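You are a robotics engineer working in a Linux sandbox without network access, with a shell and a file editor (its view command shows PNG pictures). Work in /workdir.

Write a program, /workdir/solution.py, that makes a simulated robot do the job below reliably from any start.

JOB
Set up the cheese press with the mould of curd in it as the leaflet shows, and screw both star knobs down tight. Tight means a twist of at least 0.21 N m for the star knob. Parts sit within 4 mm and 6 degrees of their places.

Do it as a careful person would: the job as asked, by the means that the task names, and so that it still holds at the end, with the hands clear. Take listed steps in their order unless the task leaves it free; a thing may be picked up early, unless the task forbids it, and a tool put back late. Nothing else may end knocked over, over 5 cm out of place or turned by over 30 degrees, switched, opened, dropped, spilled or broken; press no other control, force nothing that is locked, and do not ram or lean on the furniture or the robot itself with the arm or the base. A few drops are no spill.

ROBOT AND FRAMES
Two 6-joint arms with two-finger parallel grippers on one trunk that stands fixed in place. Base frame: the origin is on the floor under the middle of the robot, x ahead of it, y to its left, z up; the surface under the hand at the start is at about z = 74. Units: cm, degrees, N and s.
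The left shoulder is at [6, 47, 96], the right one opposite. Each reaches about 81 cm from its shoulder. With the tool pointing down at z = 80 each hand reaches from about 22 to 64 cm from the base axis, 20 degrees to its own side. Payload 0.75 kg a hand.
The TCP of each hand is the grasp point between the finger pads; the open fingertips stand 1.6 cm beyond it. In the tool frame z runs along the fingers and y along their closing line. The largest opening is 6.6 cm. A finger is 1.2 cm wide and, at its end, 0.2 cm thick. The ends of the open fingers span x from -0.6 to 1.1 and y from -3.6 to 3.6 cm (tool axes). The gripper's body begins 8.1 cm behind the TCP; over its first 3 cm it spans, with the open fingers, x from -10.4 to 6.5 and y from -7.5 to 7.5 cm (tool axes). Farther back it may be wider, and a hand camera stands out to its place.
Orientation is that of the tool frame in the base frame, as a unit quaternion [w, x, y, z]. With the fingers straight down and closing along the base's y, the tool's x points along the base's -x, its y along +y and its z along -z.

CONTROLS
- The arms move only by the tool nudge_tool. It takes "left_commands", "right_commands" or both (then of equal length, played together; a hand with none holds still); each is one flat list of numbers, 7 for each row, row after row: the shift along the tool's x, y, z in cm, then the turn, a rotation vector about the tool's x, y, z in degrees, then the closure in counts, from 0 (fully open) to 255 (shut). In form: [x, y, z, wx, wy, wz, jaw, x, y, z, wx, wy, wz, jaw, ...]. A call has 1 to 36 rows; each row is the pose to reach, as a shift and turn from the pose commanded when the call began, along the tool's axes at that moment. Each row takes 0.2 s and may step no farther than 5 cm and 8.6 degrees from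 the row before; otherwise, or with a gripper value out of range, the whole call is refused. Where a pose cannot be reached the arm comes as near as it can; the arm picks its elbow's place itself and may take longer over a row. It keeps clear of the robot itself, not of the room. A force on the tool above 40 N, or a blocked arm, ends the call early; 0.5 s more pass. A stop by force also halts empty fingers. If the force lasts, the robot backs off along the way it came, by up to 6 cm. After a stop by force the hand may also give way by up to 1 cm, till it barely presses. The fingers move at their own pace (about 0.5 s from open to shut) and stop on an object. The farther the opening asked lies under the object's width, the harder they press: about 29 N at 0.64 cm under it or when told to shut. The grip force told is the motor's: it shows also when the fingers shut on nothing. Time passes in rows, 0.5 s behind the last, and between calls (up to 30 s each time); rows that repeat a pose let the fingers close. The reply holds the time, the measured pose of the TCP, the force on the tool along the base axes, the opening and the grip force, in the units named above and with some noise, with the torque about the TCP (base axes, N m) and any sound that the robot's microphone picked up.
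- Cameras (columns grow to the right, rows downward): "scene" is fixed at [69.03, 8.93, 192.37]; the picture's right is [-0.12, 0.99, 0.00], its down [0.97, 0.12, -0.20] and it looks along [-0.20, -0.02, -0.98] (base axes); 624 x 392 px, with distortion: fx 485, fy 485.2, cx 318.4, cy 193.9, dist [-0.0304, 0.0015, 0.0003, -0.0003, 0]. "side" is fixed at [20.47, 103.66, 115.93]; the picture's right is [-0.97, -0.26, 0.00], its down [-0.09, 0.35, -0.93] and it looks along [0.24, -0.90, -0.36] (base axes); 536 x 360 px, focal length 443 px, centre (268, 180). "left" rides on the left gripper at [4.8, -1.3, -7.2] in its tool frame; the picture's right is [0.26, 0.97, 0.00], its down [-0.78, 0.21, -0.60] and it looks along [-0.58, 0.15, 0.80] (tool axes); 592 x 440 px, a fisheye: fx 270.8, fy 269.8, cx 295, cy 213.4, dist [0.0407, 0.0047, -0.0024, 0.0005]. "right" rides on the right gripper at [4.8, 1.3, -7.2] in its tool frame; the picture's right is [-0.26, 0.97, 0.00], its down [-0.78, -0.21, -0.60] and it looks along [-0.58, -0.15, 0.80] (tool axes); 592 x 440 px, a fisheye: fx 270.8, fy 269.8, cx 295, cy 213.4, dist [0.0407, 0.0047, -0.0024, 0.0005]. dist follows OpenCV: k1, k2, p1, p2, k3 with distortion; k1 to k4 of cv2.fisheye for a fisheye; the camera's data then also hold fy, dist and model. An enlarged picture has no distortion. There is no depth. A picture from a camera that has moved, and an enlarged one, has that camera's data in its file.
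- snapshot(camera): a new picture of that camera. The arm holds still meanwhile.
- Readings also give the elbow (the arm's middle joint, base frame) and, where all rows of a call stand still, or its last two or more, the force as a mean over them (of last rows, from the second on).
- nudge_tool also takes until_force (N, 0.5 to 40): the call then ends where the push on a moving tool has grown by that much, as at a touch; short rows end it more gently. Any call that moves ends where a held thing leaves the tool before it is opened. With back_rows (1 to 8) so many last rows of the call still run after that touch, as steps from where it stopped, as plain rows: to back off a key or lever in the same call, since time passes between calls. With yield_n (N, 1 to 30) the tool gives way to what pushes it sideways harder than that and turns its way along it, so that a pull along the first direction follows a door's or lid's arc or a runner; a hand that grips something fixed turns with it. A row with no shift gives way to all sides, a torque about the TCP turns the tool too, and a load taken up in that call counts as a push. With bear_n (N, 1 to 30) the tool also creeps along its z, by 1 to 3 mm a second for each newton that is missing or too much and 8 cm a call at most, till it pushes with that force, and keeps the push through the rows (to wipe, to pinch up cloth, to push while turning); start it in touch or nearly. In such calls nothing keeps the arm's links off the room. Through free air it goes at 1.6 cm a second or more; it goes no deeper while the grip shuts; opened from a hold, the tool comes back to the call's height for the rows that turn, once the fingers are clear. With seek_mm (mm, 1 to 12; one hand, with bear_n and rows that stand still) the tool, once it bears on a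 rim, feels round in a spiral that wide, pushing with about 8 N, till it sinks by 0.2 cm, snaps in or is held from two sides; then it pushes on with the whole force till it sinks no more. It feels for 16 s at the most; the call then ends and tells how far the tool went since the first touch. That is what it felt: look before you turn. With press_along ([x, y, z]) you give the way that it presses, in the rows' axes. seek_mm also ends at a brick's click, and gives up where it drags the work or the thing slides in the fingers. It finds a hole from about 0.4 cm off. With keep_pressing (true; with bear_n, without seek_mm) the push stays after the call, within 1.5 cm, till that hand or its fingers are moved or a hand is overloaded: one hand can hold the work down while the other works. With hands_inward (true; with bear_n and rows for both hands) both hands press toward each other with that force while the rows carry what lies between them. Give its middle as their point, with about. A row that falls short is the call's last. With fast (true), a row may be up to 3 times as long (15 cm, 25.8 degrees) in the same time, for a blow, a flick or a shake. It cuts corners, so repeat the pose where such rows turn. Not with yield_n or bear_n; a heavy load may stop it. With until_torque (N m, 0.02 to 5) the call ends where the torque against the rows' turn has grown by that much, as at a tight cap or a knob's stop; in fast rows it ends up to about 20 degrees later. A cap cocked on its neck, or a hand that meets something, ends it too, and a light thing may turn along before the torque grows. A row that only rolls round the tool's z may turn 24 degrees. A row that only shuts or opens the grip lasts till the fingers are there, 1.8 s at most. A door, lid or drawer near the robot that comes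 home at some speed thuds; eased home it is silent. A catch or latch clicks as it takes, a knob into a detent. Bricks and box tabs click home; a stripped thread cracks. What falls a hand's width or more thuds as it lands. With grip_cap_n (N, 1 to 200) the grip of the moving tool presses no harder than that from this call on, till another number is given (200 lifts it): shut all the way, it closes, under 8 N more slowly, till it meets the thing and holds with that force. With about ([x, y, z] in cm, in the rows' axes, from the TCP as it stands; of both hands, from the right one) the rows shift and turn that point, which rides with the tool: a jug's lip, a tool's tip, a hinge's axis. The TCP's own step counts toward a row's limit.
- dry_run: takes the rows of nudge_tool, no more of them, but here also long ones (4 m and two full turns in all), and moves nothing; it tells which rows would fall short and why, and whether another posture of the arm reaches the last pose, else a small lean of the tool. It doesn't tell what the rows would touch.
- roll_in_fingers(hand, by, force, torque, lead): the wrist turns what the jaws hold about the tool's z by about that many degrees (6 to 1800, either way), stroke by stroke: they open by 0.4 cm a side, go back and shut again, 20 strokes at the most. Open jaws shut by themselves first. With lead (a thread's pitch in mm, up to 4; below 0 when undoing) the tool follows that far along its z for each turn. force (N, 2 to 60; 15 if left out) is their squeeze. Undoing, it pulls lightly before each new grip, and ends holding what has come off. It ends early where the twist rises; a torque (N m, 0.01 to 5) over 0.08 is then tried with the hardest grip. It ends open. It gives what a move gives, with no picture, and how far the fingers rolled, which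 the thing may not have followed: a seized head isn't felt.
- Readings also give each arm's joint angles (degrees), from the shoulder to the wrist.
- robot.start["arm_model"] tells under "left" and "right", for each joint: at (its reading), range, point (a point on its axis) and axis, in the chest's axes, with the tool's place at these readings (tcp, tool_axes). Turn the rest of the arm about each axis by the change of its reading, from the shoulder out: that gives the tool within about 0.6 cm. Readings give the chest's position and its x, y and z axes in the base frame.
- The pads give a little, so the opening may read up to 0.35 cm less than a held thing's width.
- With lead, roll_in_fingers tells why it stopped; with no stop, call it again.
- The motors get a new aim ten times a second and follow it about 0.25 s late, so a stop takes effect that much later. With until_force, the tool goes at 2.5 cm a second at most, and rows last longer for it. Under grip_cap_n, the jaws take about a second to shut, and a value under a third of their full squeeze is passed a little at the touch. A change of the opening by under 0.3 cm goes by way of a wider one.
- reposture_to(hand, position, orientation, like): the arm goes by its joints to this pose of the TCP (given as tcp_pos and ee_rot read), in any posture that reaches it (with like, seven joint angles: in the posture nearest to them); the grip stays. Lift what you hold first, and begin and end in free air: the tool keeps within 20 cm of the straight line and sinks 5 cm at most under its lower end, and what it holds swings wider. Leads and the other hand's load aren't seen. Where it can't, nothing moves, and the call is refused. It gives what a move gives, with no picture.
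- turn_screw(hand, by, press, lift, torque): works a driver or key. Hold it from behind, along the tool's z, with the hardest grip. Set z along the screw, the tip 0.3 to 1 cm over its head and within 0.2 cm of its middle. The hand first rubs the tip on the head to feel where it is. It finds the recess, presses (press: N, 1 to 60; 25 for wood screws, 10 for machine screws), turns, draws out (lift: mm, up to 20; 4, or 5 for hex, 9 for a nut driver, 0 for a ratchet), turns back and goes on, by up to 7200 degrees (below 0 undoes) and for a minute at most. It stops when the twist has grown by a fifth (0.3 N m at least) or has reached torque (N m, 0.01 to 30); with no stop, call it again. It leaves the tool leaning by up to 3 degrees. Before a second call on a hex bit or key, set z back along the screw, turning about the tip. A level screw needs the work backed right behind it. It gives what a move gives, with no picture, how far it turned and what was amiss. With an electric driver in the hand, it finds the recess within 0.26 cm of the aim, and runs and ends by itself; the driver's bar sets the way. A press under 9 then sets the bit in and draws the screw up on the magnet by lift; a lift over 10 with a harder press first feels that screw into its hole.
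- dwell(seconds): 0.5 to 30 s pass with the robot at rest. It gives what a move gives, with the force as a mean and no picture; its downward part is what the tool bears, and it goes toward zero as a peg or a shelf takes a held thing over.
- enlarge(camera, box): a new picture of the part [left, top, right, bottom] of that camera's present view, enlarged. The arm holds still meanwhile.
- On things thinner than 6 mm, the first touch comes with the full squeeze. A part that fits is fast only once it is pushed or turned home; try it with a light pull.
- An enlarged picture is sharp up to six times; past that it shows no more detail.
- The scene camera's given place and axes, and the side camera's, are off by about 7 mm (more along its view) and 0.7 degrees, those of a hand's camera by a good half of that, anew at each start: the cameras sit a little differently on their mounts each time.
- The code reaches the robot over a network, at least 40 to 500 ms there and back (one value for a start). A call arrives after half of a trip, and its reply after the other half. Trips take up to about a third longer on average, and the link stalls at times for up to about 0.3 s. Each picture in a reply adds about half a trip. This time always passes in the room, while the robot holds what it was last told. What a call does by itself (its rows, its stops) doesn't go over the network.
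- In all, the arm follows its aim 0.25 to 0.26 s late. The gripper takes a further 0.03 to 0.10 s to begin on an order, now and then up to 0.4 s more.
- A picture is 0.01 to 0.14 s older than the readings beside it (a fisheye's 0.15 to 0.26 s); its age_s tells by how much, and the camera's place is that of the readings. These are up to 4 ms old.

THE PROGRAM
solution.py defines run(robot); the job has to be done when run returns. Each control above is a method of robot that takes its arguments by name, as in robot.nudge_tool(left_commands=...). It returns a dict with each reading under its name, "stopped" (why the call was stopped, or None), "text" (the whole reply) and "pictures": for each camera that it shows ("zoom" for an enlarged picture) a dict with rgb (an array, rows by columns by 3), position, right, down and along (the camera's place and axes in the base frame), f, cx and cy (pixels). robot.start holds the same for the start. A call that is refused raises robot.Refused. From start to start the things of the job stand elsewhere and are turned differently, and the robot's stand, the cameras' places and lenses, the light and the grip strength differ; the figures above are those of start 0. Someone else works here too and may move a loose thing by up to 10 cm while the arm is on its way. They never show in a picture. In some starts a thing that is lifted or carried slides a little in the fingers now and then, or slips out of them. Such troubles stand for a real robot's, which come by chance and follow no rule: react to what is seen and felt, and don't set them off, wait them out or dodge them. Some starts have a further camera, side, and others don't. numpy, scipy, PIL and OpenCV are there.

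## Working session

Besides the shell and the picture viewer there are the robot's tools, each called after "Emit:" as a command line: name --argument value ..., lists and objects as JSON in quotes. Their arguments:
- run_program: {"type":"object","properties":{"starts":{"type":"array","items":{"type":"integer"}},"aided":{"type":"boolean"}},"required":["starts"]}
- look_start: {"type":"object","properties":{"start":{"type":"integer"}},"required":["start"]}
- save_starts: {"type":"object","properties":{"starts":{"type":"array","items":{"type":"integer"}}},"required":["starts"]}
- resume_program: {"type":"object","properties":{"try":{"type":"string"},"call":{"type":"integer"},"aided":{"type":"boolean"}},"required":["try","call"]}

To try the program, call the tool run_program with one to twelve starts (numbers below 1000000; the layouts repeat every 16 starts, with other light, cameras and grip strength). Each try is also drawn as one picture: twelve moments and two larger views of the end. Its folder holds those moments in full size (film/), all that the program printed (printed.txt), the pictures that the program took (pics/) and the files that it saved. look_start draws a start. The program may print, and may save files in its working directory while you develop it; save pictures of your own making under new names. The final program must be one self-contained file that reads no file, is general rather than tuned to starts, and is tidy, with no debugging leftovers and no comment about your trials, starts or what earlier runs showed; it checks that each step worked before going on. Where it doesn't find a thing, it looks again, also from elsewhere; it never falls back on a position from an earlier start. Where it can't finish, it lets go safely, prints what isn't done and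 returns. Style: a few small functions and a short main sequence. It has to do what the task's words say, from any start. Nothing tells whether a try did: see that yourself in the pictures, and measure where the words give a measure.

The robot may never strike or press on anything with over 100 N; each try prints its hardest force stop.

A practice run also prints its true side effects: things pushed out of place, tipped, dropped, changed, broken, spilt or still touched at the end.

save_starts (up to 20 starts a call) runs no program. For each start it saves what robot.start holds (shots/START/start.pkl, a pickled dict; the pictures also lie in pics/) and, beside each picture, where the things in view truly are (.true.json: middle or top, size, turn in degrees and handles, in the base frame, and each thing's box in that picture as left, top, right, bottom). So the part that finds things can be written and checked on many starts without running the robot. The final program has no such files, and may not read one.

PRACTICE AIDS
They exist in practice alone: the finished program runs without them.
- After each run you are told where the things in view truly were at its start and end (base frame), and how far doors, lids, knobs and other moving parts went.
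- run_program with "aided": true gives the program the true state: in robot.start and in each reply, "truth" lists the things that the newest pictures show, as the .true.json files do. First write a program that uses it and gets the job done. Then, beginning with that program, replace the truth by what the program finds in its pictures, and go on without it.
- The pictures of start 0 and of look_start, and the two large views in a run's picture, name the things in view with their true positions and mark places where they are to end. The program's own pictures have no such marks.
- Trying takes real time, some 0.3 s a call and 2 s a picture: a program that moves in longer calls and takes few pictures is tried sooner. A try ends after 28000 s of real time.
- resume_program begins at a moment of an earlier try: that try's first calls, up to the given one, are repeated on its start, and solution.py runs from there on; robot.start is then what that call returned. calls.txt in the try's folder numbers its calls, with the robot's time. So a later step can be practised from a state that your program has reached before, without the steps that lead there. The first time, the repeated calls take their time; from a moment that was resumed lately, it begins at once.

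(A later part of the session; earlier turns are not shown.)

```bash
cd /workdir; cat src/g_arm.py src/h_room.py
```

```text
# ---------------------------------------------------------------- the arms

UPPER_ARM, ELBOW_OFFSET, FOREARM = 30.0, 6.0, 30.0
LOWEST = np.array([-170, -100, 24, -168, 16, -170])
HIGHEST = np.array([170, 70, 160, 168, 122, 170])
OPEN = 6.6
DOWN = turn("y", 180)


def tool(place, yaw, lean=0):
    """A pose of the tool that points down and leans its tip out along yaw."""
    return pose(place) @ turn("z", yaw) @ turn("y", -np.asarray(lean)) @ DOWN


def slack(joints):
    """How far the joints stay from their limits, and the wrist from lying straight."""
    return np.minimum(joints - LOWEST, HIGHEST - joints).min(-1)


class Linkage:
    """The kinematics of one arm as drawn."""

    def __init__(self, shoulder):
        self.shoulder = np.asarray(shoulder)
        self.mirror = np.array([1, 0, 0, 1, 0, 1]) * (-np.sign(shoulder[1]) - 1) + 1

    def frames(self, joints):
        """The poses of the elbow, whose x runs along the forearm, and of the tool."""
        q = np.moveaxis(joints * self.mirror, -1, 0)
        elbow = (pose(self.shoulder) @ turn("z", q[0]) @ turn("y", q[1])
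                 @ shift(ELBOW_OFFSET, 0, UPPER_ARM) @ turn("y", q[2] - 90))
        wrist = elbow @ shift(FOREARM) @ turn("x", q[3]) @ turn("y", q[4]) @ turn("x", q[5])
        return elbow, wrist @ turn("y", 90) @ shift(z=HAND)

    def forward(self, joints):
        return self.frames(joints)[1]

    def inverse(self, T):
        x, y, z = np.moveaxis(T[..., :3, 3] - HAND * T[..., :3, 2] - self.shoulder, -1, 0)
        reach, upper = np.sqrt(x * x + y * y + z * z), np.hypot(UPPER_ARM, ELBOW_OFFSET)
        angle = lambda y, x: np.degrees(np.arctan2(y, x))
        corner = lambda a, b: np.degrees(np.arccos(np.clip((a * a + reach ** 2 - b * b) / (2 * a * reach), -1, 1)))
        yaw, rise = angle(y, x), angle(z, np.hypot(x, y))
        lift = 90 - rise - corner(upper, FOREARM) - angle(ELBOW_OFFSET, UPPER_ARM)
        pitch = corner(FOREARM, upper) - rise
        H = turn("y", -pitch) @ turn("z", -yaw) @ T @ turn("y", -90)
        wrist = (angle(H[..., 1, 0], -H[..., 2, 0]), angle(np.hypot(H[..., 1, 0], H[..., 2, 0]), H[..., 0, 0]),
                 angle(H[..., 0, 1], H[..., 0, 2]))
        return np.stack([yaw, lift, pitch + 90 - lift, *wrist], -1) * self.mirror

    def lead(self, joints, way):
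        """How far the commands must run ahead of joints that move this way, for friction and weight."""
        elbow, T = self.frames(joints + np.r_[np.zeros((1, 6)), np.eye(6)])
        height = (elbow @ [8.6, 0, 0, 1.22] + T @ [-1.3, 0, -6.8, 0.65])[:, 2]
        load = 5.6 * (height[0] - height[1:])
        friction = np.array([0.16, 0.0, 0.2, 0.22, 0.22, 0.2]) + abs(load) * [0, 0.185, 0.12, 0.1, 0.1, 0]
        return way * friction - load * [0, 0.22, 0.09, 0.2, 0.2, 0]


class Calibration:
    """Learns from located pictures where the tool truly is for given joint readings."""
    SPREAD = np.r_[[1.5] * 3, [0.7, 0.7, 1.0], [3.0] * 6, [0.1] * 3, [0.3] * 3]

    def __init__(self, linkage):
        self.linkage, self.errors = linkage, np.zeros(18)
        self.joints, self.poses, self.noise = np.zeros((0, 6)), np.zeros((0, 4, 4)), np.zeros((0, 6))
        self.weights = np.zeros((0, 6))

    def rigid(self, joints, errors):
        return self.stand(errors) @ self.linkage.forward(joints + errors[6:12]) @ motion(errors[12:])

    @staticmethod
    def stand(errors):
        return shift(45, 0, TABLE) @ motion(errors[:6]) @ shift(-45, 0, -TABLE)

    def likeness(self, joints):
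        return np.exp(-0.5 * ((joints[..., None, :] - self.joints) ** 2).sum(-1) / 30 ** 2)

    def add(self, joints, T, noise):
        self.joints, self.poses, self.noise = [np.r_[old[-59:], [new]] for old, new in
                                               zip((self.joints, self.poses, self.noise), (joints, T, noise))]
        misses = lambda errors: between(self.rigid(self.joints, errors), self.poses)
        local = np.array([0.1] * 3 + [0.2] * 3)
        costs = lambda errors: np.r_[(misses(errors) / np.hypot(self.noise, local)).ravel(), errors / self.SPREAD]
        self.errors = least_squares(costs, self.errors, loss="soft_l1", max_nfev=6).x
        age = 1 - 0.5 ** np.arange(len(self.joints))[::-1, None]
        noise = (self.noise / local) ** 2 + 0.6 * age
        self.weights = np.stack([np.linalg.solve(self.likeness(self.joints) + np.diag(n), m)
                                 for n, m in zip(noise.T, misses(self.errors).T)], 1)

    def forward(self, joints):
        return self.rigid(joints, self.errors) @ motion(self.likeness(joints) @ self.weights)

    def frames(self, joints):
        return self.stand(self.errors) @ self.linkage.frames(joints + self.errors[6:12])[0], self.forward(joints)

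    def rough_inverse(self, T):
        return self.linkage.inverse(inv(self.stand(self.errors)) @ T @ inv(motion(self.errors[12:]))) - self.errors[6:12]

    def inverse(self, T):
        return self.rough_inverse(T @ motion(-self.likeness(self.rough_inverse(T)) @ self.weights))


def spaced(poses, pace):
    """Picks rows out of a dense way of poses, setting out and ending gently."""
    steps = between(poses[:-1], poses[1:])
    way = np.r_[0, np.cumsum(np.maximum(norm(steps[:, :3], axis=1) / 4.2, norm(steps[:, 3:], axis=1) / 7.5))]
    count = int(way[-1] / pace + 0.8) + 1
    speeds = np.minimum(1, 0.55 + 0.45 * np.minimum(np.arange(count), np.arange(count)[::-1]))
    return np.interp(np.cumsum(speeds) / speeds.sum() * way[-1], way + 1e-9 * np.arange(len(way)), np.arange(len(way)))


class Load:
    """A held thing: its pose in the tool as it was taken and as last seen, the seat it came from and the one it is over."""

    def __init__(self, thing, grip, thick, origin):
        self.thing, self.taken, self.grip, self.thick = thing, grip, grip, thick
        self.origin = self.over = origin


class Arm:
    """One arm, moved in true poses."""

    def __init__(self, robot, side):
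        self.robot, self.side = robot, side
        self.linkage = Linkage(np.add(robot.start["arm_model"][side]["point"][1], robot.start["chest position"]))
        self.calibration = Calibration(self.linkage)
        self.read(robot.start)
        self.command, self.jaw = None, 0.0
        self.mount = inv(self.reading) @ View(robot.start["pictures"][side]).pose
        self.trim, self.load = np.zeros((2, 6)), None

    def read(self, reply):
        w, x, y, z = reply[self.side + "_ee_rot"]
        self.reading = pose(reply[self.side + "_tcp_pos"], Rotation.from_quat([x, y, z, w]).as_matrix())
        self.joints = np.delete(reply[self.side + "_joint angles"], 2)
        self.width, self.twist = reply[self.side + "_width"], reply[self.side + "_moment"][2]
        self.reply = reply

    @property
    def pose(self):
        return self.calibration.forward(self.joints)

    @property
    def at_shoulder_height(self):
        return abs(self.pose[2, 3] - self.linkage.shoulder[2] - 2) < 4.5

    @property
    def holding(self):
        return bool(self.load) and 0.5 * self.load.thick - 0.03 < self.width < self.load.thick + 0.6

    def send(self, commands, **options):
        """Plays commanded poses as rows; tells whether they ran to their end."""
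        for first in range(0, len(commands), 36):
            rows = between(self.command, commands[first:first + 36])
            rows = np.c_[rows, np.full(len(rows), self.jaw)].ravel().tolist()
            self.read(self.robot.nudge_tool(**{self.side + "_commands": rows}, **options))
            self.command = commands[first:first + 36][-1]
            if self.reply["stopped"]:
                self.anchor()
                return False
        return True

    def rest(self):
        self.send(np.array([self.command] * 2))

    def open_to(self, width):
        self.jaw = float(np.clip(255 * (1 - width / OPEN), 0, 255))
        self.rest()

    def dip(self, depth):
        """Sinks by the shoulder alone, straight down at the shoulder's height, while friction holds the other joints."""
        way, start = np.array([0, np.sign(depth), 0, 0, 0, 0]), self.linkage.inverse(self.command)
        angle = np.degrees(depth / norm(self.pose[:2, 3] - self.linkage.shoulder[:2]))
        goal = np.where(way, self.joints + angle + self.linkage.lead(self.joints, way) + self.trim[int(depth < 0)], start)
        goal[1] = (max if depth > 0 else min)(goal[1], start[1] + angle / 2)
        self.send(self.linkage.forward(np.r_[np.linspace(start, goal, int(abs(depth)) + 4)[1:], [goal]]))

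    def anchor(self):
        """Makes the commanded pose known: it is the one that keeps the arm where it is."""
        T = self.linkage.forward(self.joints + self.linkage.lead(self.joints, 0))
        x, y, z, w = Rotation.from_matrix(T[:3, :3]).as_quat().tolist()
        self.read(self.robot.reposture_to(hand=self.side, position=T[:3, 3].tolist(), orientation=[w, x, y, z],
                                          like=np.insert(self.joints, 2, 0).tolist()))
        self.command = T

    def follow(self, path, pace=1.0, free=True, rest=1, **options):
        """Moves along a dense path of joint angles, with commands that make up for friction."""
        path = np.r_[[self.joints], path]
        index = spaced(self.linkage.forward(path), pace)
        path = np.stack([np.interp(np.r_[0, index], np.arange(len(path)), column) for column in path.T], 1)
        lead, commands = self.linkage.inverse(self.command) - self.joints, []
        for k in range(1, len(path)):
            change = path[min(k + 1, len(path) - 1)] - path[k - 1] if len(path) > 4 else path[-1] - path[0]
            moving, way = abs(change) > 0.07, np.sign(change)
            trim = np.where(way > 0, *self.trim)
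            lead = np.where(moving, self.linkage.lead(path[k], way) + trim, lead)
            commands.append(path[k] + lead)
        commands = fill_in(self.command, self.linkage.forward(np.array(commands + commands[-1:] * rest)))
        if not self.send(commands, **options):
            return False
        if free:
            miss = np.clip(path[-1] - self.joints, -0.6, 0.6) * moving
            self.trim = np.clip(self.trim + 0.3 * miss * [way > 0, way < 0], -1, 1)
        return True

    def line(self, goal, start=None):
        """The joint angles along the straight way to a pose."""
        start = self.pose if start is None else start
        step = between(start, goal)
        count = int(max(norm(step[:3]), norm(step[3:]) / 2)) + 2
        return self.calibration.inverse(start @ motion(np.linspace(0, 1, count)[1:, None] * step))

    def move(self, goal, pace=1.0, **options):
        path = self.line(goal)
        if slack(path).min() < -6:
            raise Trouble("a pose is out of reach")
        return self.follow(path, pace, **options)

    def miss(self, goal, point=np.eye(4)):
        """The shift and turn, along the base axes, that a point of the tool lacks to the goal."""
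        here, there = self.pose @ point, goal @ point
        return as_step(pose(there[:3, 3] - here[:3, 3], there[:3, :3] @ here[:3, :3].T))

    def settle(self, goal, point=np.eye(4), level=0.07, height=0.25):
        """Takes out what friction has left of the way to a pose; asks for less when that takes long."""
        for ease in np.maximum(np.arange(-1, 11) / 3, 1):
            miss, pivot = self.miss(goal, point), pose((self.command @ point)[:3, 3])
            if norm(miss[3:]) > 2.5 * ease or abs(miss[2]) > height * ease and not self.at_shoulder_height:
                self.move(goal, 0.5, free=False)
            elif abs(miss[2]) > height * ease:
                self.dip(-miss[2])
            elif norm(miss[:2]) > level * ease or abs(miss[5]) > 6 * level * ease:
                self.send(np.array([pivot @ motion(miss * [0.9, 0.9, 0, 0, 0, 0.9]) @ inv(pivot) @ self.command] * 2))
            else:
                return


def fill_in(start, poses):
    """Adds poses wherever a step is too long for one row."""
    result = []
    for before, after in zip([start, *poses], poses):
        step = between(before, after)
        count = int(max(norm(step[:3]) / 4.9, norm(step[3:]) / 8.4)) + 1
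        result += [before @ motion(step * (k + 1) / count) for k in range(count)]
    return np.array(result)


# ---------------------------------------------------------------- the room

WANTED = ["leaflet", "peg board", "draining grid", "follower", "whey pan", "cross bar", "mould", "pressing block",
          "star knob", "star knob", "washer", "washer", "spring", "spring"]
LOOKOUTS = [(36, 40, 108, 30, -10), (40, 15, 108, -80, 0), (62, 25, 106, -15, 25)]


def refit(thing, views, others, narrow, wide, frame=None, possible=lambda place: True):
    """Fits a thing near its pose, or farther off if it fits clearly better there; also tells whether it is near."""
    fit = lambda spin, spread: Fit([(thing.shape, thing.pose @ turn("z", spin))], spread,
                                   thing.pose if frame is None else frame, views, others)
    near, far = fit(0, narrow), [fit(spin, wide) for spin in ((0, -20, 20) if thing.kind.period == 60 else (0,))]
    best = max([near] + [one for one in far if one.match > near.match + 0.08 and possible(one.pose)], key=lambda one: one.match)
    return best, best is near


class Room:
    """The arms, the things around them, and the looks that keep their poses known."""

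    def __init__(self, robot):
        self.robot, self.things, self.stand = robot, [], Thing(KINDS["stand"], shift(z=TABLE))
        self.arms = [Arm(robot, side) for side in ("left", "right")]
        self.scene = View(robot.start["pictures"]["scene"])
        self.base = self.map = None
        for arm in self.arms:
            self.fit_mount(arm)

    def explore(self):
        """Draws the arms aside, maps the table, finds the things on it and learns the errors of the arms."""
        for arm in self.arms:
            arm.anchor()
            arm.dip(min(-1, arm.pose[2, 3] - 107))
            self.park(arm)
        views = self.tiles()
        self.level_scene(self.find_base(views), views)
        self.map = TableMap(views)
        self.search(views)
        self.stand.pose = Calibration.stand(np.mean([arm.calibration.errors for arm in self.arms], 0)) @ shift(z=TABLE)
        return True

    def named(self, name):
        return [thing for thing in self.things if thing.name == name]

    def loose(self):
        return [thing for thing in self.things if len(thing.kind.holds) and not thing.seated]

    def missing(self):
        return list((Counter(WANTED) - Counter(thing.name for thing in self.things)).elements())

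    def obstacles(self, arm=None):
        held = arm and arm.load and arm.load.thing
        return [thing for thing in self.things if thing is not held] + [self.stand]

    def zoom(self, camera, view, points):
        return View(self.robot.enlarge(camera=camera, box=view.frame(points))["pictures"]["zoom"], like=view)

    def tiles(self):
        """Enlarged pictures of the scene camera that cover the work top."""
        xs, ys = np.linspace(18, 84, 3), np.linspace(-64, 66, 4)
        return [self.zoom("scene", self.scene, np.array([[x, y, TABLE] for x in xs[i:i + 2] for y in ys[j:j + 2]]))
                for i in range(2) for j in range(3)]

    def find_base(self, views):
        """The base as the scene camera's views show it, or else as a hand camera does."""
        base = likeliest([Survey(views)], KINDS["base"], [], LIKELY)
        for arm in self.arms:
            if not base:
                self.map = TableMap(views)
                base = likeliest(self.look_around(arm), KINDS["base"], [], LIKELY)
                arm.calibration = Calibration(arm.linkage)
        if not base:
            raise Trouble("the base of the press was not found")
        return base

    def level_scene(self, base, views):
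        """Corrects the scene camera's pose so that the base stands upright on the table."""
        close = self.zoom("scene", self.scene, carry(base.pose, BASE.points))
        fit = Fit([(BASE, base.pose)], [0.3, 0.3, 1, 0.8, 0.8, 0.5], base.pose, [close] + views)
        base.pose = shift(*fit.pose[:2, 3], TABLE) @ turn("z", heading(fit.pose))
        for view in views + [self.scene]:
            view.pose = base.pose @ inv(fit.pose) @ view.pose
        self.base, self.things = base, [base]

    def follow_press(self, arm):
        """Looks past an arm with the scene camera whether the press has been moved, and where to; tells whether it has."""
        base, (elbow, hand) = self.base, arm.calibration.frames(arm.joints)
        others = self.hiding(arm, [base]) + [(palm_shape(round(arm.width, 1), arm.side), hand, 1), (FOREARM_SHAPE, elbow, 1)]
        spreads = level_spread(base.kind, 0.03, 0.1), level_spread(base.kind, 0.6, 2)
        fit, unmoved = refit(base, [self.zoom("scene", self.scene, carry(base.pose, BASE.points))], others, *spreads)
        if fit.match < 0.45:
            views = self.tiles()
            found = likeliest([Survey(views)], base.kind, [], LIKELY)
            other = found and refit(found, views, others, *spreads)[0]
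            if other and other.match > fit.match + 0.15:
                fit, unmoved = other, False
        change = fit.pose @ inv(base.pose)
        note("PRESS", fit.match, fit.count, unmoved, between(base.pose, fit.pose))
        if unmoved or fit.match < 0.45 or norm(between(base.pose, fit.pose) * [1, 1, 0, 0, 0, 0.2]) < 0.25:
            return False
        for thing in self.things:
            thing.pose = change @ thing.pose if thing.seated or thing.entry else thing.pose
        return True

    def recognise(self, surveys, least):
        for name in self.missing():
            self.things += filter(None, [likeliest(surveys, KINDS[name], self.things, least)])

    def search(self, views):
        """Finds the missing things in views of the scene camera, and with the hand cameras where these leave doubt."""
        surveys = [Survey(views)]
        self.recognise(surveys, SURE)
        for arm in self.arms:
            if self.missing() or not len(arm.calibration.joints):
                surveys += self.look_around(arm)
        self.recognise(surveys, LIKELY)

    def survey(self):
        """Finds anew all things that are not in the press."""
        for arm in self.arms:
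            self.park(arm)
        self.follow_press(self.arms[0])
        self.things = [thing for thing in self.things if thing.seated or thing.entry]
        self.search(self.tiles())

    def look_around(self, arm):
        """Surveys the table from a few postures high over it, which also teach the errors of the arm."""
        k, surveys = np.sign(arm.linkage.shoulder[1]), []
        for x, y, z, yaw, lean in LOOKOUTS:
            self.travel(arm, tool((x, k * y, z), k * yaw, lean))
            surveys.append(Survey([self.look(arm)]))
        self.park(arm)
        return surveys

    def fit_mount(self, arm):
        """Finds from its picture of the fingers where a hand camera truly sits."""
        view = View(self.robot.start["pictures"][arm.side])
        fit = Fit([(finger_shape(arm.width), arm.reading)], [0.3, 0.3, 0.3, 0, 0, 0], arm.reading, [view])
        arm.mount = inv(fit.pose) @ view.pose

    def travel(self, arm, goal):
        for other in self.arms:
            if other is not arm:
                self.park(other)
        self.go(arm, arm.calibration.inverse(goal))

    def go(self, arm, joints):
        if abs(joints - arm.joints).max() > 3:
            path = route(arm, joints, round(arm.width + 0.1, 1), self.obstacles(arm), arm.load)
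            if not arm.follow(path, 0.7 if arm.load else 0.9):
                raise Trouble("the arm was stopped on its way")

    def park(self, arm):
        k = np.sign(arm.linkage.shoulder[1])
        self.go(arm, arm.linkage.inverse(tool((30, k * 70, 108), k * 44)))

    def hiding(self, arm, things):
        """What, near a hand, may hide these things from a camera."""
        if arm.load and arm.load.thing not in things:
            arm.load.thing.pose = arm.pose @ arm.load.grip
        near = lambda thing: min(norm(thing.pose[:2, 3] - T[:2, 3]) for T in (arm.pose, things[0].pose)) < 25 + thing.kind.radius
        others = screens([thing for thing in self.things if thing not in things and near(thing)], 0.1)
        return others + [(finger_shape(round(arm.width, 1)), arm.pose, 0.1)]

    def look(self, arm, at_press=False):
        """Takes a picture with the hand camera and learns from it where the hand truly is."""
        arm.rest()
        view = View(self.robot.snapshot(camera=arm.side)["pictures"][arm.side])
        view.pose = arm.pose @ arm.mount
        known = len(arm.calibration.joints) > 2
        covariance = self.map.locate(view, rough=False) if known else None
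        if covariance is None:
            covariance = self.map.locate(view, rough=True)
        if at_press:
            covariance = self.fit_press(arm, view, np.diag([0.3] * 3 + [0.6] * 3) ** 2 if covariance is None else covariance)
        if covariance is not None:
            noise = np.sqrt(np.diag(covariance).reshape(2, 3).mean(1)).repeat(3) + ([0.01] * 3 + [0.03] * 3)
            arm.calibration.add(arm.joints, view.pose @ inv(arm.mount), noise)
        view.pose = arm.pose @ arm.mount
        return view

    def fit_press(self, arm, view, covariance):
        """Refines the pose of a view by what it shows of the base; gives its new covariance."""
        spread = 2 * covariance + np.diag([0.05] * 3 + [0.03] * 3) ** 2
        fit = Fit([(BASE, self.base.pose)], spread, pose(view.pose[:3, 3]), [view], self.hiding(arm, [self.base]))
        view.pose = inv(fit.change) @ view.pose
        return fit.covariance

    def close_up(self, arm, view, thing):
        """An enlarged part of the view if the thing is small, else the view."""
        points = carry(thing.pose, thing.shape.points)
        if thing.kind.radius > 3 or not view.shows(view.project(points)).all():
            return view
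        return self.zoom(arm.side, view, np.r_[points + 0.4, points - 0.4])

    def measure(self, arm, view, thing, *spreads, **options):
        """Corrects the pose of a thing by a view of the hand camera; tells whether it was nearly right."""
        fit, near = refit(thing, [self.close_up(arm, view, thing)], self.hiding(arm, [thing]), *spreads, **options)
        if fit.match < 0.42:
            raise Trouble(f"the {thing.name} is not seen where it should be")
        thing.pose = fit.pose
        return near

    def watch(self, arm, at_press):
        """Checks that the load is still held, and measures how it lies in the fingers."""
        load, view = arm.load, self.look(arm, at_press)
        if not arm.holding:
            raise Trouble(f"the {load.thing.name} is not in the fingers")
        load.thing.pose, pads = arm.pose @ load.taken, upright(arm.pose @ shift(PAD_X, 0, TIP / 2) @ DOWN)
        pinched = lambda place: clearance(finger_shape(round(arm.width, 1)), arm.pose[None], load.thing.shape, place, 1) < 0.15
        firm = self.measure(arm, view, load.thing, [0.12, 0.08, 0.2, 1, 2, 1], [0.4, 0.1, 0.5, 2, 7, 2], frame=pads, possible=pinched)
        load.grip = inv(arm.pose) @ load.thing.pose
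        load.taken = load.taken if firm else load.grip
```

```bash
cd /workdir; cat src/i_plan.py src/j_skills.py
```

```text
# ---------------------------------------------------------------- planning

LEANS = np.arange(-70, 71, 5)
PAD_X, TIP = 0.35, 1.6
HOVER = 6.0
SWINGS = (32, 62, 92)
DETOUR = 25
EXITS = [(0, 4), (0, 9), (4, 6), (0, 15), (5, 12), (10, 8), (0, 22), (8, 18), (16, 12), (10, 27), (20, 20), (20, 30)]


def opening(thick):
    """How wide the fingers stand before they take something so thick."""
    return round(min(thick + 1.6, OPEN), 1)


def tip_height(tools):
    """How high over the table the lower corner of the fingertips is."""
    return (tools @ [PAD_X, 0, TIP, 1])[..., 2] - 0.5 * abs(tools[..., 2, 0]) - TABLE


def leeway(arm, joints, width, things, load=None):
    """For each posture, the gaps around the fingers, the palm, the forearm and the load."""
    elbows, tools = arm.calibration.frames(joints)
    bodies = [(finger_shape(width), tools), (palm_shape(width, arm.side), tools), (FOREARM_SHAPE, elbows)]
    others = [(thing.shape, thing.pose) for thing in things]
    middles, sizes = np.array([carry(T, other.middle) for other, T in others]), [norm(other.half) for other, _ in others]
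    gaps = []
    for shape, poses in bodies + ([(load.thing.shape, tools @ load.grip)] if load else []):
        near = norm(carry(poses, shape.middle[None]) - middles, axis=-1).min(0) - sizes < norm(shape.half) + 3
        around = [clearance(shape, poses, *other, 3.0) for other in itertools.compress(others, near)]
        gaps.append(np.min(around + [np.minimum(carry(poses, shape.probes)[..., 2].min(1) - TABLE, 3)], 0))
    return np.array(gaps).T


def dense(a, b):
    return np.linspace(a, b, int(abs(b - a).max() / 1.5) + 2)[1:]


def exits(arm, joints):
    """Paths that lead up and away from a posture; the first one stays there."""
    T, limit = arm.calibration.forward(joints), min(0, slack(joints)) - 0.1
    inward = unit((arm.linkage.shoulder - T[:3, 3]) * [1, 1, 0])
    backs = [inward] + [-unit(T[:3, 2] * [1, 1, 0])] * int(slant(T) < 170)
    offsets = [back * a + [0, 0, b] for back in backs for a, b in EXITS]
    offsets += [carry(turn("z", angle), 18 * inward) + [0, 0, 5] for angle in (-80, -40, 40, 80)]
    paths = [np.r_[[joints], arm.line(pose(offset) @ T, T)] for offset in sorted(set(map(tuple, offsets)))]
    paths += [np.r_[[joints], dense(joints, joints - [0, angle, 0, 0, 0, 0])] for angle in (12, 25)]
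    return [joints[None]] + [path for path in paths if slack(path).min() > limit]


def route(arm, goal, width, things, load=None):
    """A clear path of joint angles to a posture: straight out, across, and straight in."""
    ends = np.array([arm.joints, goal])
    places, given = arm.calibration.forward(ends)[:, :3, 3], leeway(arm, ends, width, things, load)
    outs, ins = exits(arm, ends[0]), exits(arm, ends[1])

    @lru_cache(maxsize=None)
    def spare(i, j):
        path = outs[i] if j is None else ins[j] if i is None else dense(outs[i][-1], ins[j][-1])
        tools = arm.calibration.forward(path[::-2])
        if load and load.thing.name == "mould" and (tools @ load.grip)[:, 2, 2].min() < 0.9:
            return -np.inf
        growth = 0.03 if None in (i, j) else 0.25
        away = norm(tools[:, None, :3, 3] - places, axis=-1)[..., None]
        need = np.minimum((0.7 * np.minimum(given, 2) - 0.1 + growth * away).min(1), 2.5)
        return (leeway(arm, path[::-2], width, things, load) - need).min()

    length = lambda i, j: norm(np.diff([ends[0], outs[i][-1], ins[j][-1], ends[1]], axis=0) * [2, 2, 1.5, 0.5, 1, 0.3], axis=1).sum()
    ways = sorted(itertools.product(range(len(outs)), range(len(ins))), key=lambda way: length(*way))
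    for allowed in (0, -0.4, -0.8):
        for i, j in ways:
            if spare(i, None) > allowed and spare(None, j) > allowed and spare(i, j) > allowed:
                return np.r_[outs[i], dense(outs[i][-1], ins[j][-1]), ins[j][::-1]]
    raise Trouble("no clear way was found")


@lru_cache(maxsize=None)
def grips(kind):
    """The poses of the tool in which it may hold such a thing, with the thickness and the effort of each."""
    x, y, z, spin, thick, beyond, effort = kind.holds.repeat(len(LEANS), 0).T
    lean = np.tile(LEANS, len(kind.holds))
    corner = 0.45 * np.clip(lean / 20, -1, 1) * (beyond == 0)
    return shift(x, y, z) @ tool((0, 0, 0), spin, lean) @ shift(-PAD_X - corner, 0, beyond - TIP), thick, effort + abs(lean) / 2


class Seat:
    """A place for a thing, on the table or on a carrier; `entry` above it the thing meets its guides."""

    def __init__(self, place, entry=0.0, carrier=None):
        self.place, self.entry, self.carrier = place, entry, carrier
        self.rise = max(entry + 2.5, HOVER + TABLE - self.pose[2, 3])

    @property
    def pose(self):
        return self.carrier.pose @ self.place if self.carrier else self.place

    def turned(self, spin):
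        return Seat(self.place @ turn("z", spin), self.entry, self.carrier)


class Visits:
    """How well an arm can take or leave a thing at a seat: a cost for each spin there and each grip."""

    def __init__(self, things, arm, thing, seat, spins=(0,), swing=0):
        self.arm, self.thing, self.seat, self.spins, self.swing = arm, thing, seat, spins, swing
        self.others = [other for other in things if other is not thing]
        self.places = seat.pose @ turn("z", spins)
        stations = [shift(z=height) @ self.places for height in np.linspace(0, seat.rise, 3)]
        stations += [self.places @ turn("z", k * angle) for k in SIDES for angle in range(swing, 9, -30)]
        poses = grips(thing.kind)[0]
        self.joints = np.array([arm.calibration.rough_inverse(T @ poses[:, None]) for T in np.stack(stations, 1)], np.float32)
        spare = slack(self.joints).min(-1)
        smooth = abs(self.joints - self.joints[:, :, :1]).max((-1, -2)) < 45 + 1.5 * swing
        self.tips = tip_height(seat.pose @ poses)
        stretch = 1.5 * np.maximum(55 - np.delete(self.joints[..., 2], 2, -1).min(-1), 0) * (seat.pose[2, 3] > TABLE + 15)
        self.costs = np.where((spare > 0) & smooth & (self.tips > 0.08), np.maximum(12 - spare, 0) ** 2 / 6 + stretch, np.inf)
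        self.checked = np.isinf(self.costs)

    def check(self, spin, grip):
        """Adds the cost of tight clearances to an entry and its equals; tells whether that was news."""
        if self.checked[spin, grip]:
            return False
        joints, kind = self.joints[spin, grip], self.thing.kind
        gaps = leeway(self.arm, joints, opening(grips(kind)[1][grip]), self.others + [Thing(kind, self.places[spin])]).min(0)
        equal = abs(self.joints[:, :, 0] - joints[0]).max(-1) < 0.01
        self.checked |= equal
        tightness = np.maximum([min(0.5, self.tips[grip]), 1.3, 2.5] - gaps, 0) @ [40, 30, 15]
        self.costs[equal] += tightness if all(gaps > [0.05, 0.35, 1]) else np.inf
        return True


class Plan:
    """The best grip and spin for a visit to a seat, coming from a start; the cost is infinite beyond a limit."""

    def __init__(self, end, start=None, limit=np.inf, patience=600):
        self.arm, self.thing, self.swing, self.cost = end.arm, end.thing, end.swing, np.inf
        self.origin = start and start.seat
        poses, thick, effort = grips(end.thing.kind)
        if start:
            effort = effort + 0.02 * norm(end.joints[:, :, 0] - start.joints[:, :, 0], axis=-1)
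        for _ in range(patience):
            costs = effort + end.costs + (start.costs if start else 0)
            spin, grip = np.unravel_index(costs.argmin(), costs.shape)
            if not costs[spin, grip] < limit:
                return
            if not (start and start.check(0, grip)) and not end.check(spin, grip):
                self.cost, self.seat = costs[spin, grip], end.seat.turned(end.spins[spin])
                self.grip, self.thick = poses[grip], thick[grip]
                return


def cheapest(*visits, **bounds):
    """The best of the plans for these ends, or for these ends and starts."""
    return min((Plan(*pair, **bounds) for pair in zip(*visits)), key=lambda plan: plan.cost)


def free_spots(room, thing):
    """Seats on the table that are clear of all other things, those before the robot first."""
    x, y, spin = np.mgrid[27:68:4, -44:45:4, :thing.kind.period or 1:30].reshape(3, -1)
    places = (shift(x, y, TABLE) @ turn("z", spin))[np.argsort(np.hypot(x - 33, y), kind="stable")]
    for other in room.obstacles():
        if other is not thing:
            places = np.concatenate([part[clearance(thing.shape, part, other.shape, other.pose, 3.0) > 2.5]
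                                     for part in np.array_split(places, 20)])
    return [Seat(place) for place in shift(z=0.4 * (thing.name == "washer")) @ places]


def visits(room, thing, seat, *turns, more=()):
    """The visits of both arms to a seat, among all obstacles and maybe more."""
    return [Visits([*room.obstacles(), *more], arm, thing, seat, *turns) for arm in room.arms]


def takings(room, thing, more=()):
    return visits(room, thing, Seat(thing.pose, thing.entry), more=more)


def leavings(room, thing, spot):
    return visits(room, thing, spot, range(0, 360, thing.kind.period or 30))


def plan_carry(room, thing, seat):
    """The best way to bring a thing to its seat, or first to a spot on the table if that is worth the detour."""
    spins, swing = (0, 180) if thing.kind.period == 180 else SPINS, SWINGS[0] * (thing.name == "star knob")
    starts, ends = takings(room, thing), visits(room, thing, seat, spins, swing)
    best, taking, leaving = cheapest(ends, starts), cheapest(starts).cost, cheapest(ends).cost
    limit = best.cost - DETOUR
    for spot in free_spots(room, thing) if limit > taking + leaving else []:
        onward = cheapest(ends, visits(room, thing, spot), limit=limit - taking, patience=10).cost
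        if onward < np.inf:
            first = cheapest(leavings(room, thing, spot), starts, limit=limit - onward, patience=10)
            if first.cost < np.inf:
                best, limit = first, first.cost + onward - 6
        if limit < taking + leaving + 4:
            break
    return best


def plan_aside(room, thing):
    """A way to set a thing aside, far from its place and from the press; None if there is none."""
    starts = takings(room, thing)
    limit = cheapest(starts).cost + DETOUR
    for spot in free_spots(room, thing) if limit < np.inf else []:
        if norm(spot.pose[:2, 3] - thing.pose[:2, 3]) > 12 and norm(spot.pose[:2, 3] - room.base.pose[:2, 3]) > 20:
            plan = cheapest(leavings(room, thing, spot), starts, limit=limit, patience=10)
            if plan.cost < limit:
                return plan
    return None


def plan_move(room, name, seat, later):
    """The next move toward filling a seat.

    First it sets aside what the part would put out of reach; then it carries the part, leaving its
    twin for a later seat; failing that, it sets aside the part's neighbours.
    """
    cost = lambda thing, *more: cheapest(takings(room, thing, more)).cost
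    gap = lambda thing, other: norm(thing.pose[:2, 3] - other.pose[:2, 3])
    side, placed = np.sign(seat.pose[1, 3] - later.pose[1, 3]), Thing(KINDS[name], seat.pose)
    parts = sorted((thing for thing in room.loose() if thing.name == name),
                   key=lambda part: (-part.entry, max(cost(part), 40) - side * part.pose[1, 3] / 10))
    others = [thing for thing in room.loose() if thing not in parts[:1]]
    plans = itertools.chain(
        (plan_aside(room, thing) for thing in others if gap(thing, placed) < 25 and cost(thing, placed) > cost(thing) + 40),
        (plan_carry(room, part, seat) for part in parts),
        (plan_aside(room, thing) for part in parts for thing in sorted(others, key=lambda thing: gap(thing, part))
         if 0 < gap(thing, part) < 12 + thing.kind.radius))
    for plan in plans if parts else []:
        if plan and plan.cost < np.inf:
            return plan
    raise Trouble(f"no way was found to bring the {name} to its place" if parts else f"the {name} was not found")


# ---------------------------------------------------------------- handling

NUDGES = [(0, 0), (-0.14, 0), (0, 0.14), (0, -0.14), (0.14, 0), (-0.17, 0.2), (-0.17, -0.2), (-0.3, 0),
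          (0.15, 0.22), (0.15, -0.22), (0.3, 0), (0, 0)]


def lift(arm, height):
    arm.move(shift(z=height) @ arm.pose, 0.5)


def reach_around(arm, goal):
    """Lowers the open fingers to a pose; where that is at the table, they feel for it."""
    arm.move(shift(z=2.2) @ goal, 0.5)
    arm.settle(shift(z=2.2) @ goal, level=0.15, height=0.5)
    arm.move(goal, 0.3)
    arm.settle(goal, level=0.1)
    if tip_height(goal) < 0.25:
        arm.move(shift(z=-0.5) @ goal, 0.2, free=False)
    if norm(arm.miss(goal)[:3]) > 0.8:
        raise Trouble("the fingers did not get around a part")


def pick(room, plan):
    """Takes a thing from where it stands and measures how it lies in the fingers."""
    arm, thing = plan.arm, plan.thing
    arm.open_to(opening(plan.thick))
    for _ in range(3):
        room.travel(arm, shift(z=plan.origin.rise) @ thing.pose @ plan.grip)
        spreads = level_spread(thing.kind, 0.35, 2), level_spread(thing.kind, 1.0, 6)
        if room.measure(arm, room.look(arm), thing, *spreads):
            break
    reach_around(arm, thing.pose @ plan.grip)
    grip = inv(arm.pose) @ thing.pose
    arm.open_to(0)
    arm.load = Load(thing, shift(y=(inv(plan.grip) - grip)[1, 3]) @ grip, plan.thick, Seat(thing.pose, thing.entry))
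    if not arm.holding:
        raise Trouble(f"the {thing.name} is not in the fingers")
    lift(arm, plan.origin.rise)
    room.watch(arm, False)


def lower(arm, seat):
    """Lowers the load step by step from just over its guides until it rests; tells whether that is at its seat."""
    height = lambda: (arm.pose @ arm.load.grip - seat.pose)[2, 3]
    for step, goal in enumerate([*np.arange(seat.entry - 1.2, 0.3, -1.5), -0.5, -1.1, -1.7]):
        if step == 0 and arm.at_shoulder_height:
            arm.dip(height() - goal)
        else:
            arm.move(shift(z=goal) @ seat.pose @ inv(arm.load.grip), 0.2, free=False)
        if height() > goal + (0.55 if goal > 0 else 0.3) or not arm.holding:
            break
    return height() < 0.55 and arm.holding


def catch_thread(arm, seat):
    """Presses a knob onto its rod, gives it a first turn and pulls at it lightly; tells whether it is fast."""
    grip = arm.load.grip
    if lower(arm, seat):
        start = shift(z=-0.6) @ upright(arm.pose @ grip)
        arm.follow(arm.calibration.inverse(start @ turn("z", np.linspace(0, -2 * SWINGS[0], 31)) @ inv(grip)), 0.6, False)
    height = arm.pose[2, 3]
    arm.dip(-1.5)
    note("PULL", height, arm.pose[2, 3] - height, arm.reply[arm.side + "_contact_force"])
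    if arm.pose[2, 3] > height + 0.3 or not arm.holding:
        return False
    arm.dip(0.1)
    return True


def let_go(arm, seat):
    """Opens the fingers and draws them up from a thing at a seat."""
    thing = arm.load.thing
    arm.open_to(opening(arm.load.thick))
    arm.load, thing.pose, thing.entry = None, seat.pose.copy(), seat.entry
    lift(arm, seat.rise)


def sits(room, arm, thing, seat):
    """Looks whether a thing sits in its seat in the press; if not, its pose is the one that is seen."""
    room.measure(arm, room.look(arm, True), thing, [0.12, 0.12, 0.12, 0.7, 0.7, 1], [0.5, 0.5, 0.8, 4, 4, 3],
                 possible=lambda place: place[2, 3] > seat.pose[2, 3] - 0.25)
    miss = inv(seat.pose) @ thing.pose
    thing.seated = bool(norm(miss[:2, 3]) < 0.5 and miss[2, 3] < 0.6 and slant(miss) < 6)
    if thing.seated:
        thing.pose = seat.turned(heading(miss)).pose
    return thing.seated


def inspect(room, thing, seat):
    """Looks again, from up to three sides, whether a thing sits in its seat; forgets it if it is not seen there."""
    for _ in range(3):
        ways = takings(room, thing)
        for way in ways:
            way.costs += RANDOM.uniform(0, 30, way.costs.shape)
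        plan = cheapest(ways)
        with suppress(Trouble):
            if plan.cost < np.inf:
                plan.arm.open_to(opening(plan.thick))
                room.travel(plan.arm, shift(z=plan.seat.rise) @ thing.pose @ plan.grip)
                return sits(room, plan.arm, thing, seat)
    room.things.remove(thing)
    raise Trouble(f"the {thing.name} is not seen in the press")


def put(room, arm, seat):
    """Sets the held thing into a seat, trying a little beside it where it sticks."""
    load, at_press = arm.load, bool(seat.carrier)
    thing, aim = load.thing, lambda height: shift(z=height) @ seat.pose @ inv(load.grip)
    enter = catch_thread if at_press and thing.name == "star knob" else lower
    room.travel(arm, aim(seat.rise))
    if at_press and room.follow_press(arm):
        raise Trouble("the press was moved")
    room.watch(arm, at_press)
    load.over = seat
    outward = np.degrees(np.arctan2(*(seat.pose[:2, 3] - arm.linkage.shoulder[:2])[::-1]))
    for nudge in NUDGES:
        arm.move(aim(seat.entry + 0.9), 0.4)
        room.watch(arm, at_press)
        offset = carry(turn("z", outward), np.r_[nudge, 0] - [0.04, 0, 0])
        arm.settle(pose(offset) @ aim(seat.entry + 0.9), load.grip, 0.06 if at_press else 0.2, 0.5)
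        if enter(arm, seat):
            break
    else:
        raise Trouble(f"the {thing.name} does not go down to its place")
    let_go(arm, seat.turned(heading(inv(seat.pose) @ arm.pose @ load.grip)))
    if not at_press:
        thing.pose[2, 3] = rest_height(thing.kind, thing.pose[:3, 3], room.things)
    elif enter is catch_thread:
        thing.seated = True
    else:
        sits(room, arm, thing, seat)


def put_back(room, arm):
    """Sets the held thing down where it came from or on a free spot, else on what lies under it."""
    load = arm.load
    aim = lambda seat, height: shift(z=height) @ seat.pose @ inv(load.grip)

    def within_reach(seat):
        joints = arm.calibration.inverse(aim(seat, [0.3, seat.rise]))
        return slack(joints).min() > -3 and leeway(arm, joints, opening(load.thick), room.obstacles(arm)).min() > 0

    spots = [spot.turned(spin) for spot in free_spots(room, load.thing) for spin in range(0, 360, 60)]
    for seat in itertools.islice(filter(within_reach, [load.origin] * (load.origin.entry == 0) + spots), 4):
        with suppress(Trouble):
            room.travel(arm, aim(seat, seat.rise))
            break
    else:
        here = arm.pose @ load.grip
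        seat = Seat(shift(z=TABLE - here[2, 3]) @ here, here[2, 3] - TABLE)
    lower(arm, seat)
    let_go(arm, Seat(arm.pose @ load.grip))


def empty_hands(room):
    """Puts back what is still held and opens the fingers."""
    for arm in room.arms:
        if arm.holding:
            put_back(room, arm)
        if arm.load:
            load, arm.load = arm.load, None
            load.thing.pose, load.thing.entry = load.over.pose, load.over.entry
            arm.open_to(opening(load.thick))
        elif arm.jaw == 255:
            arm.open_to(opening(arm.width))
```

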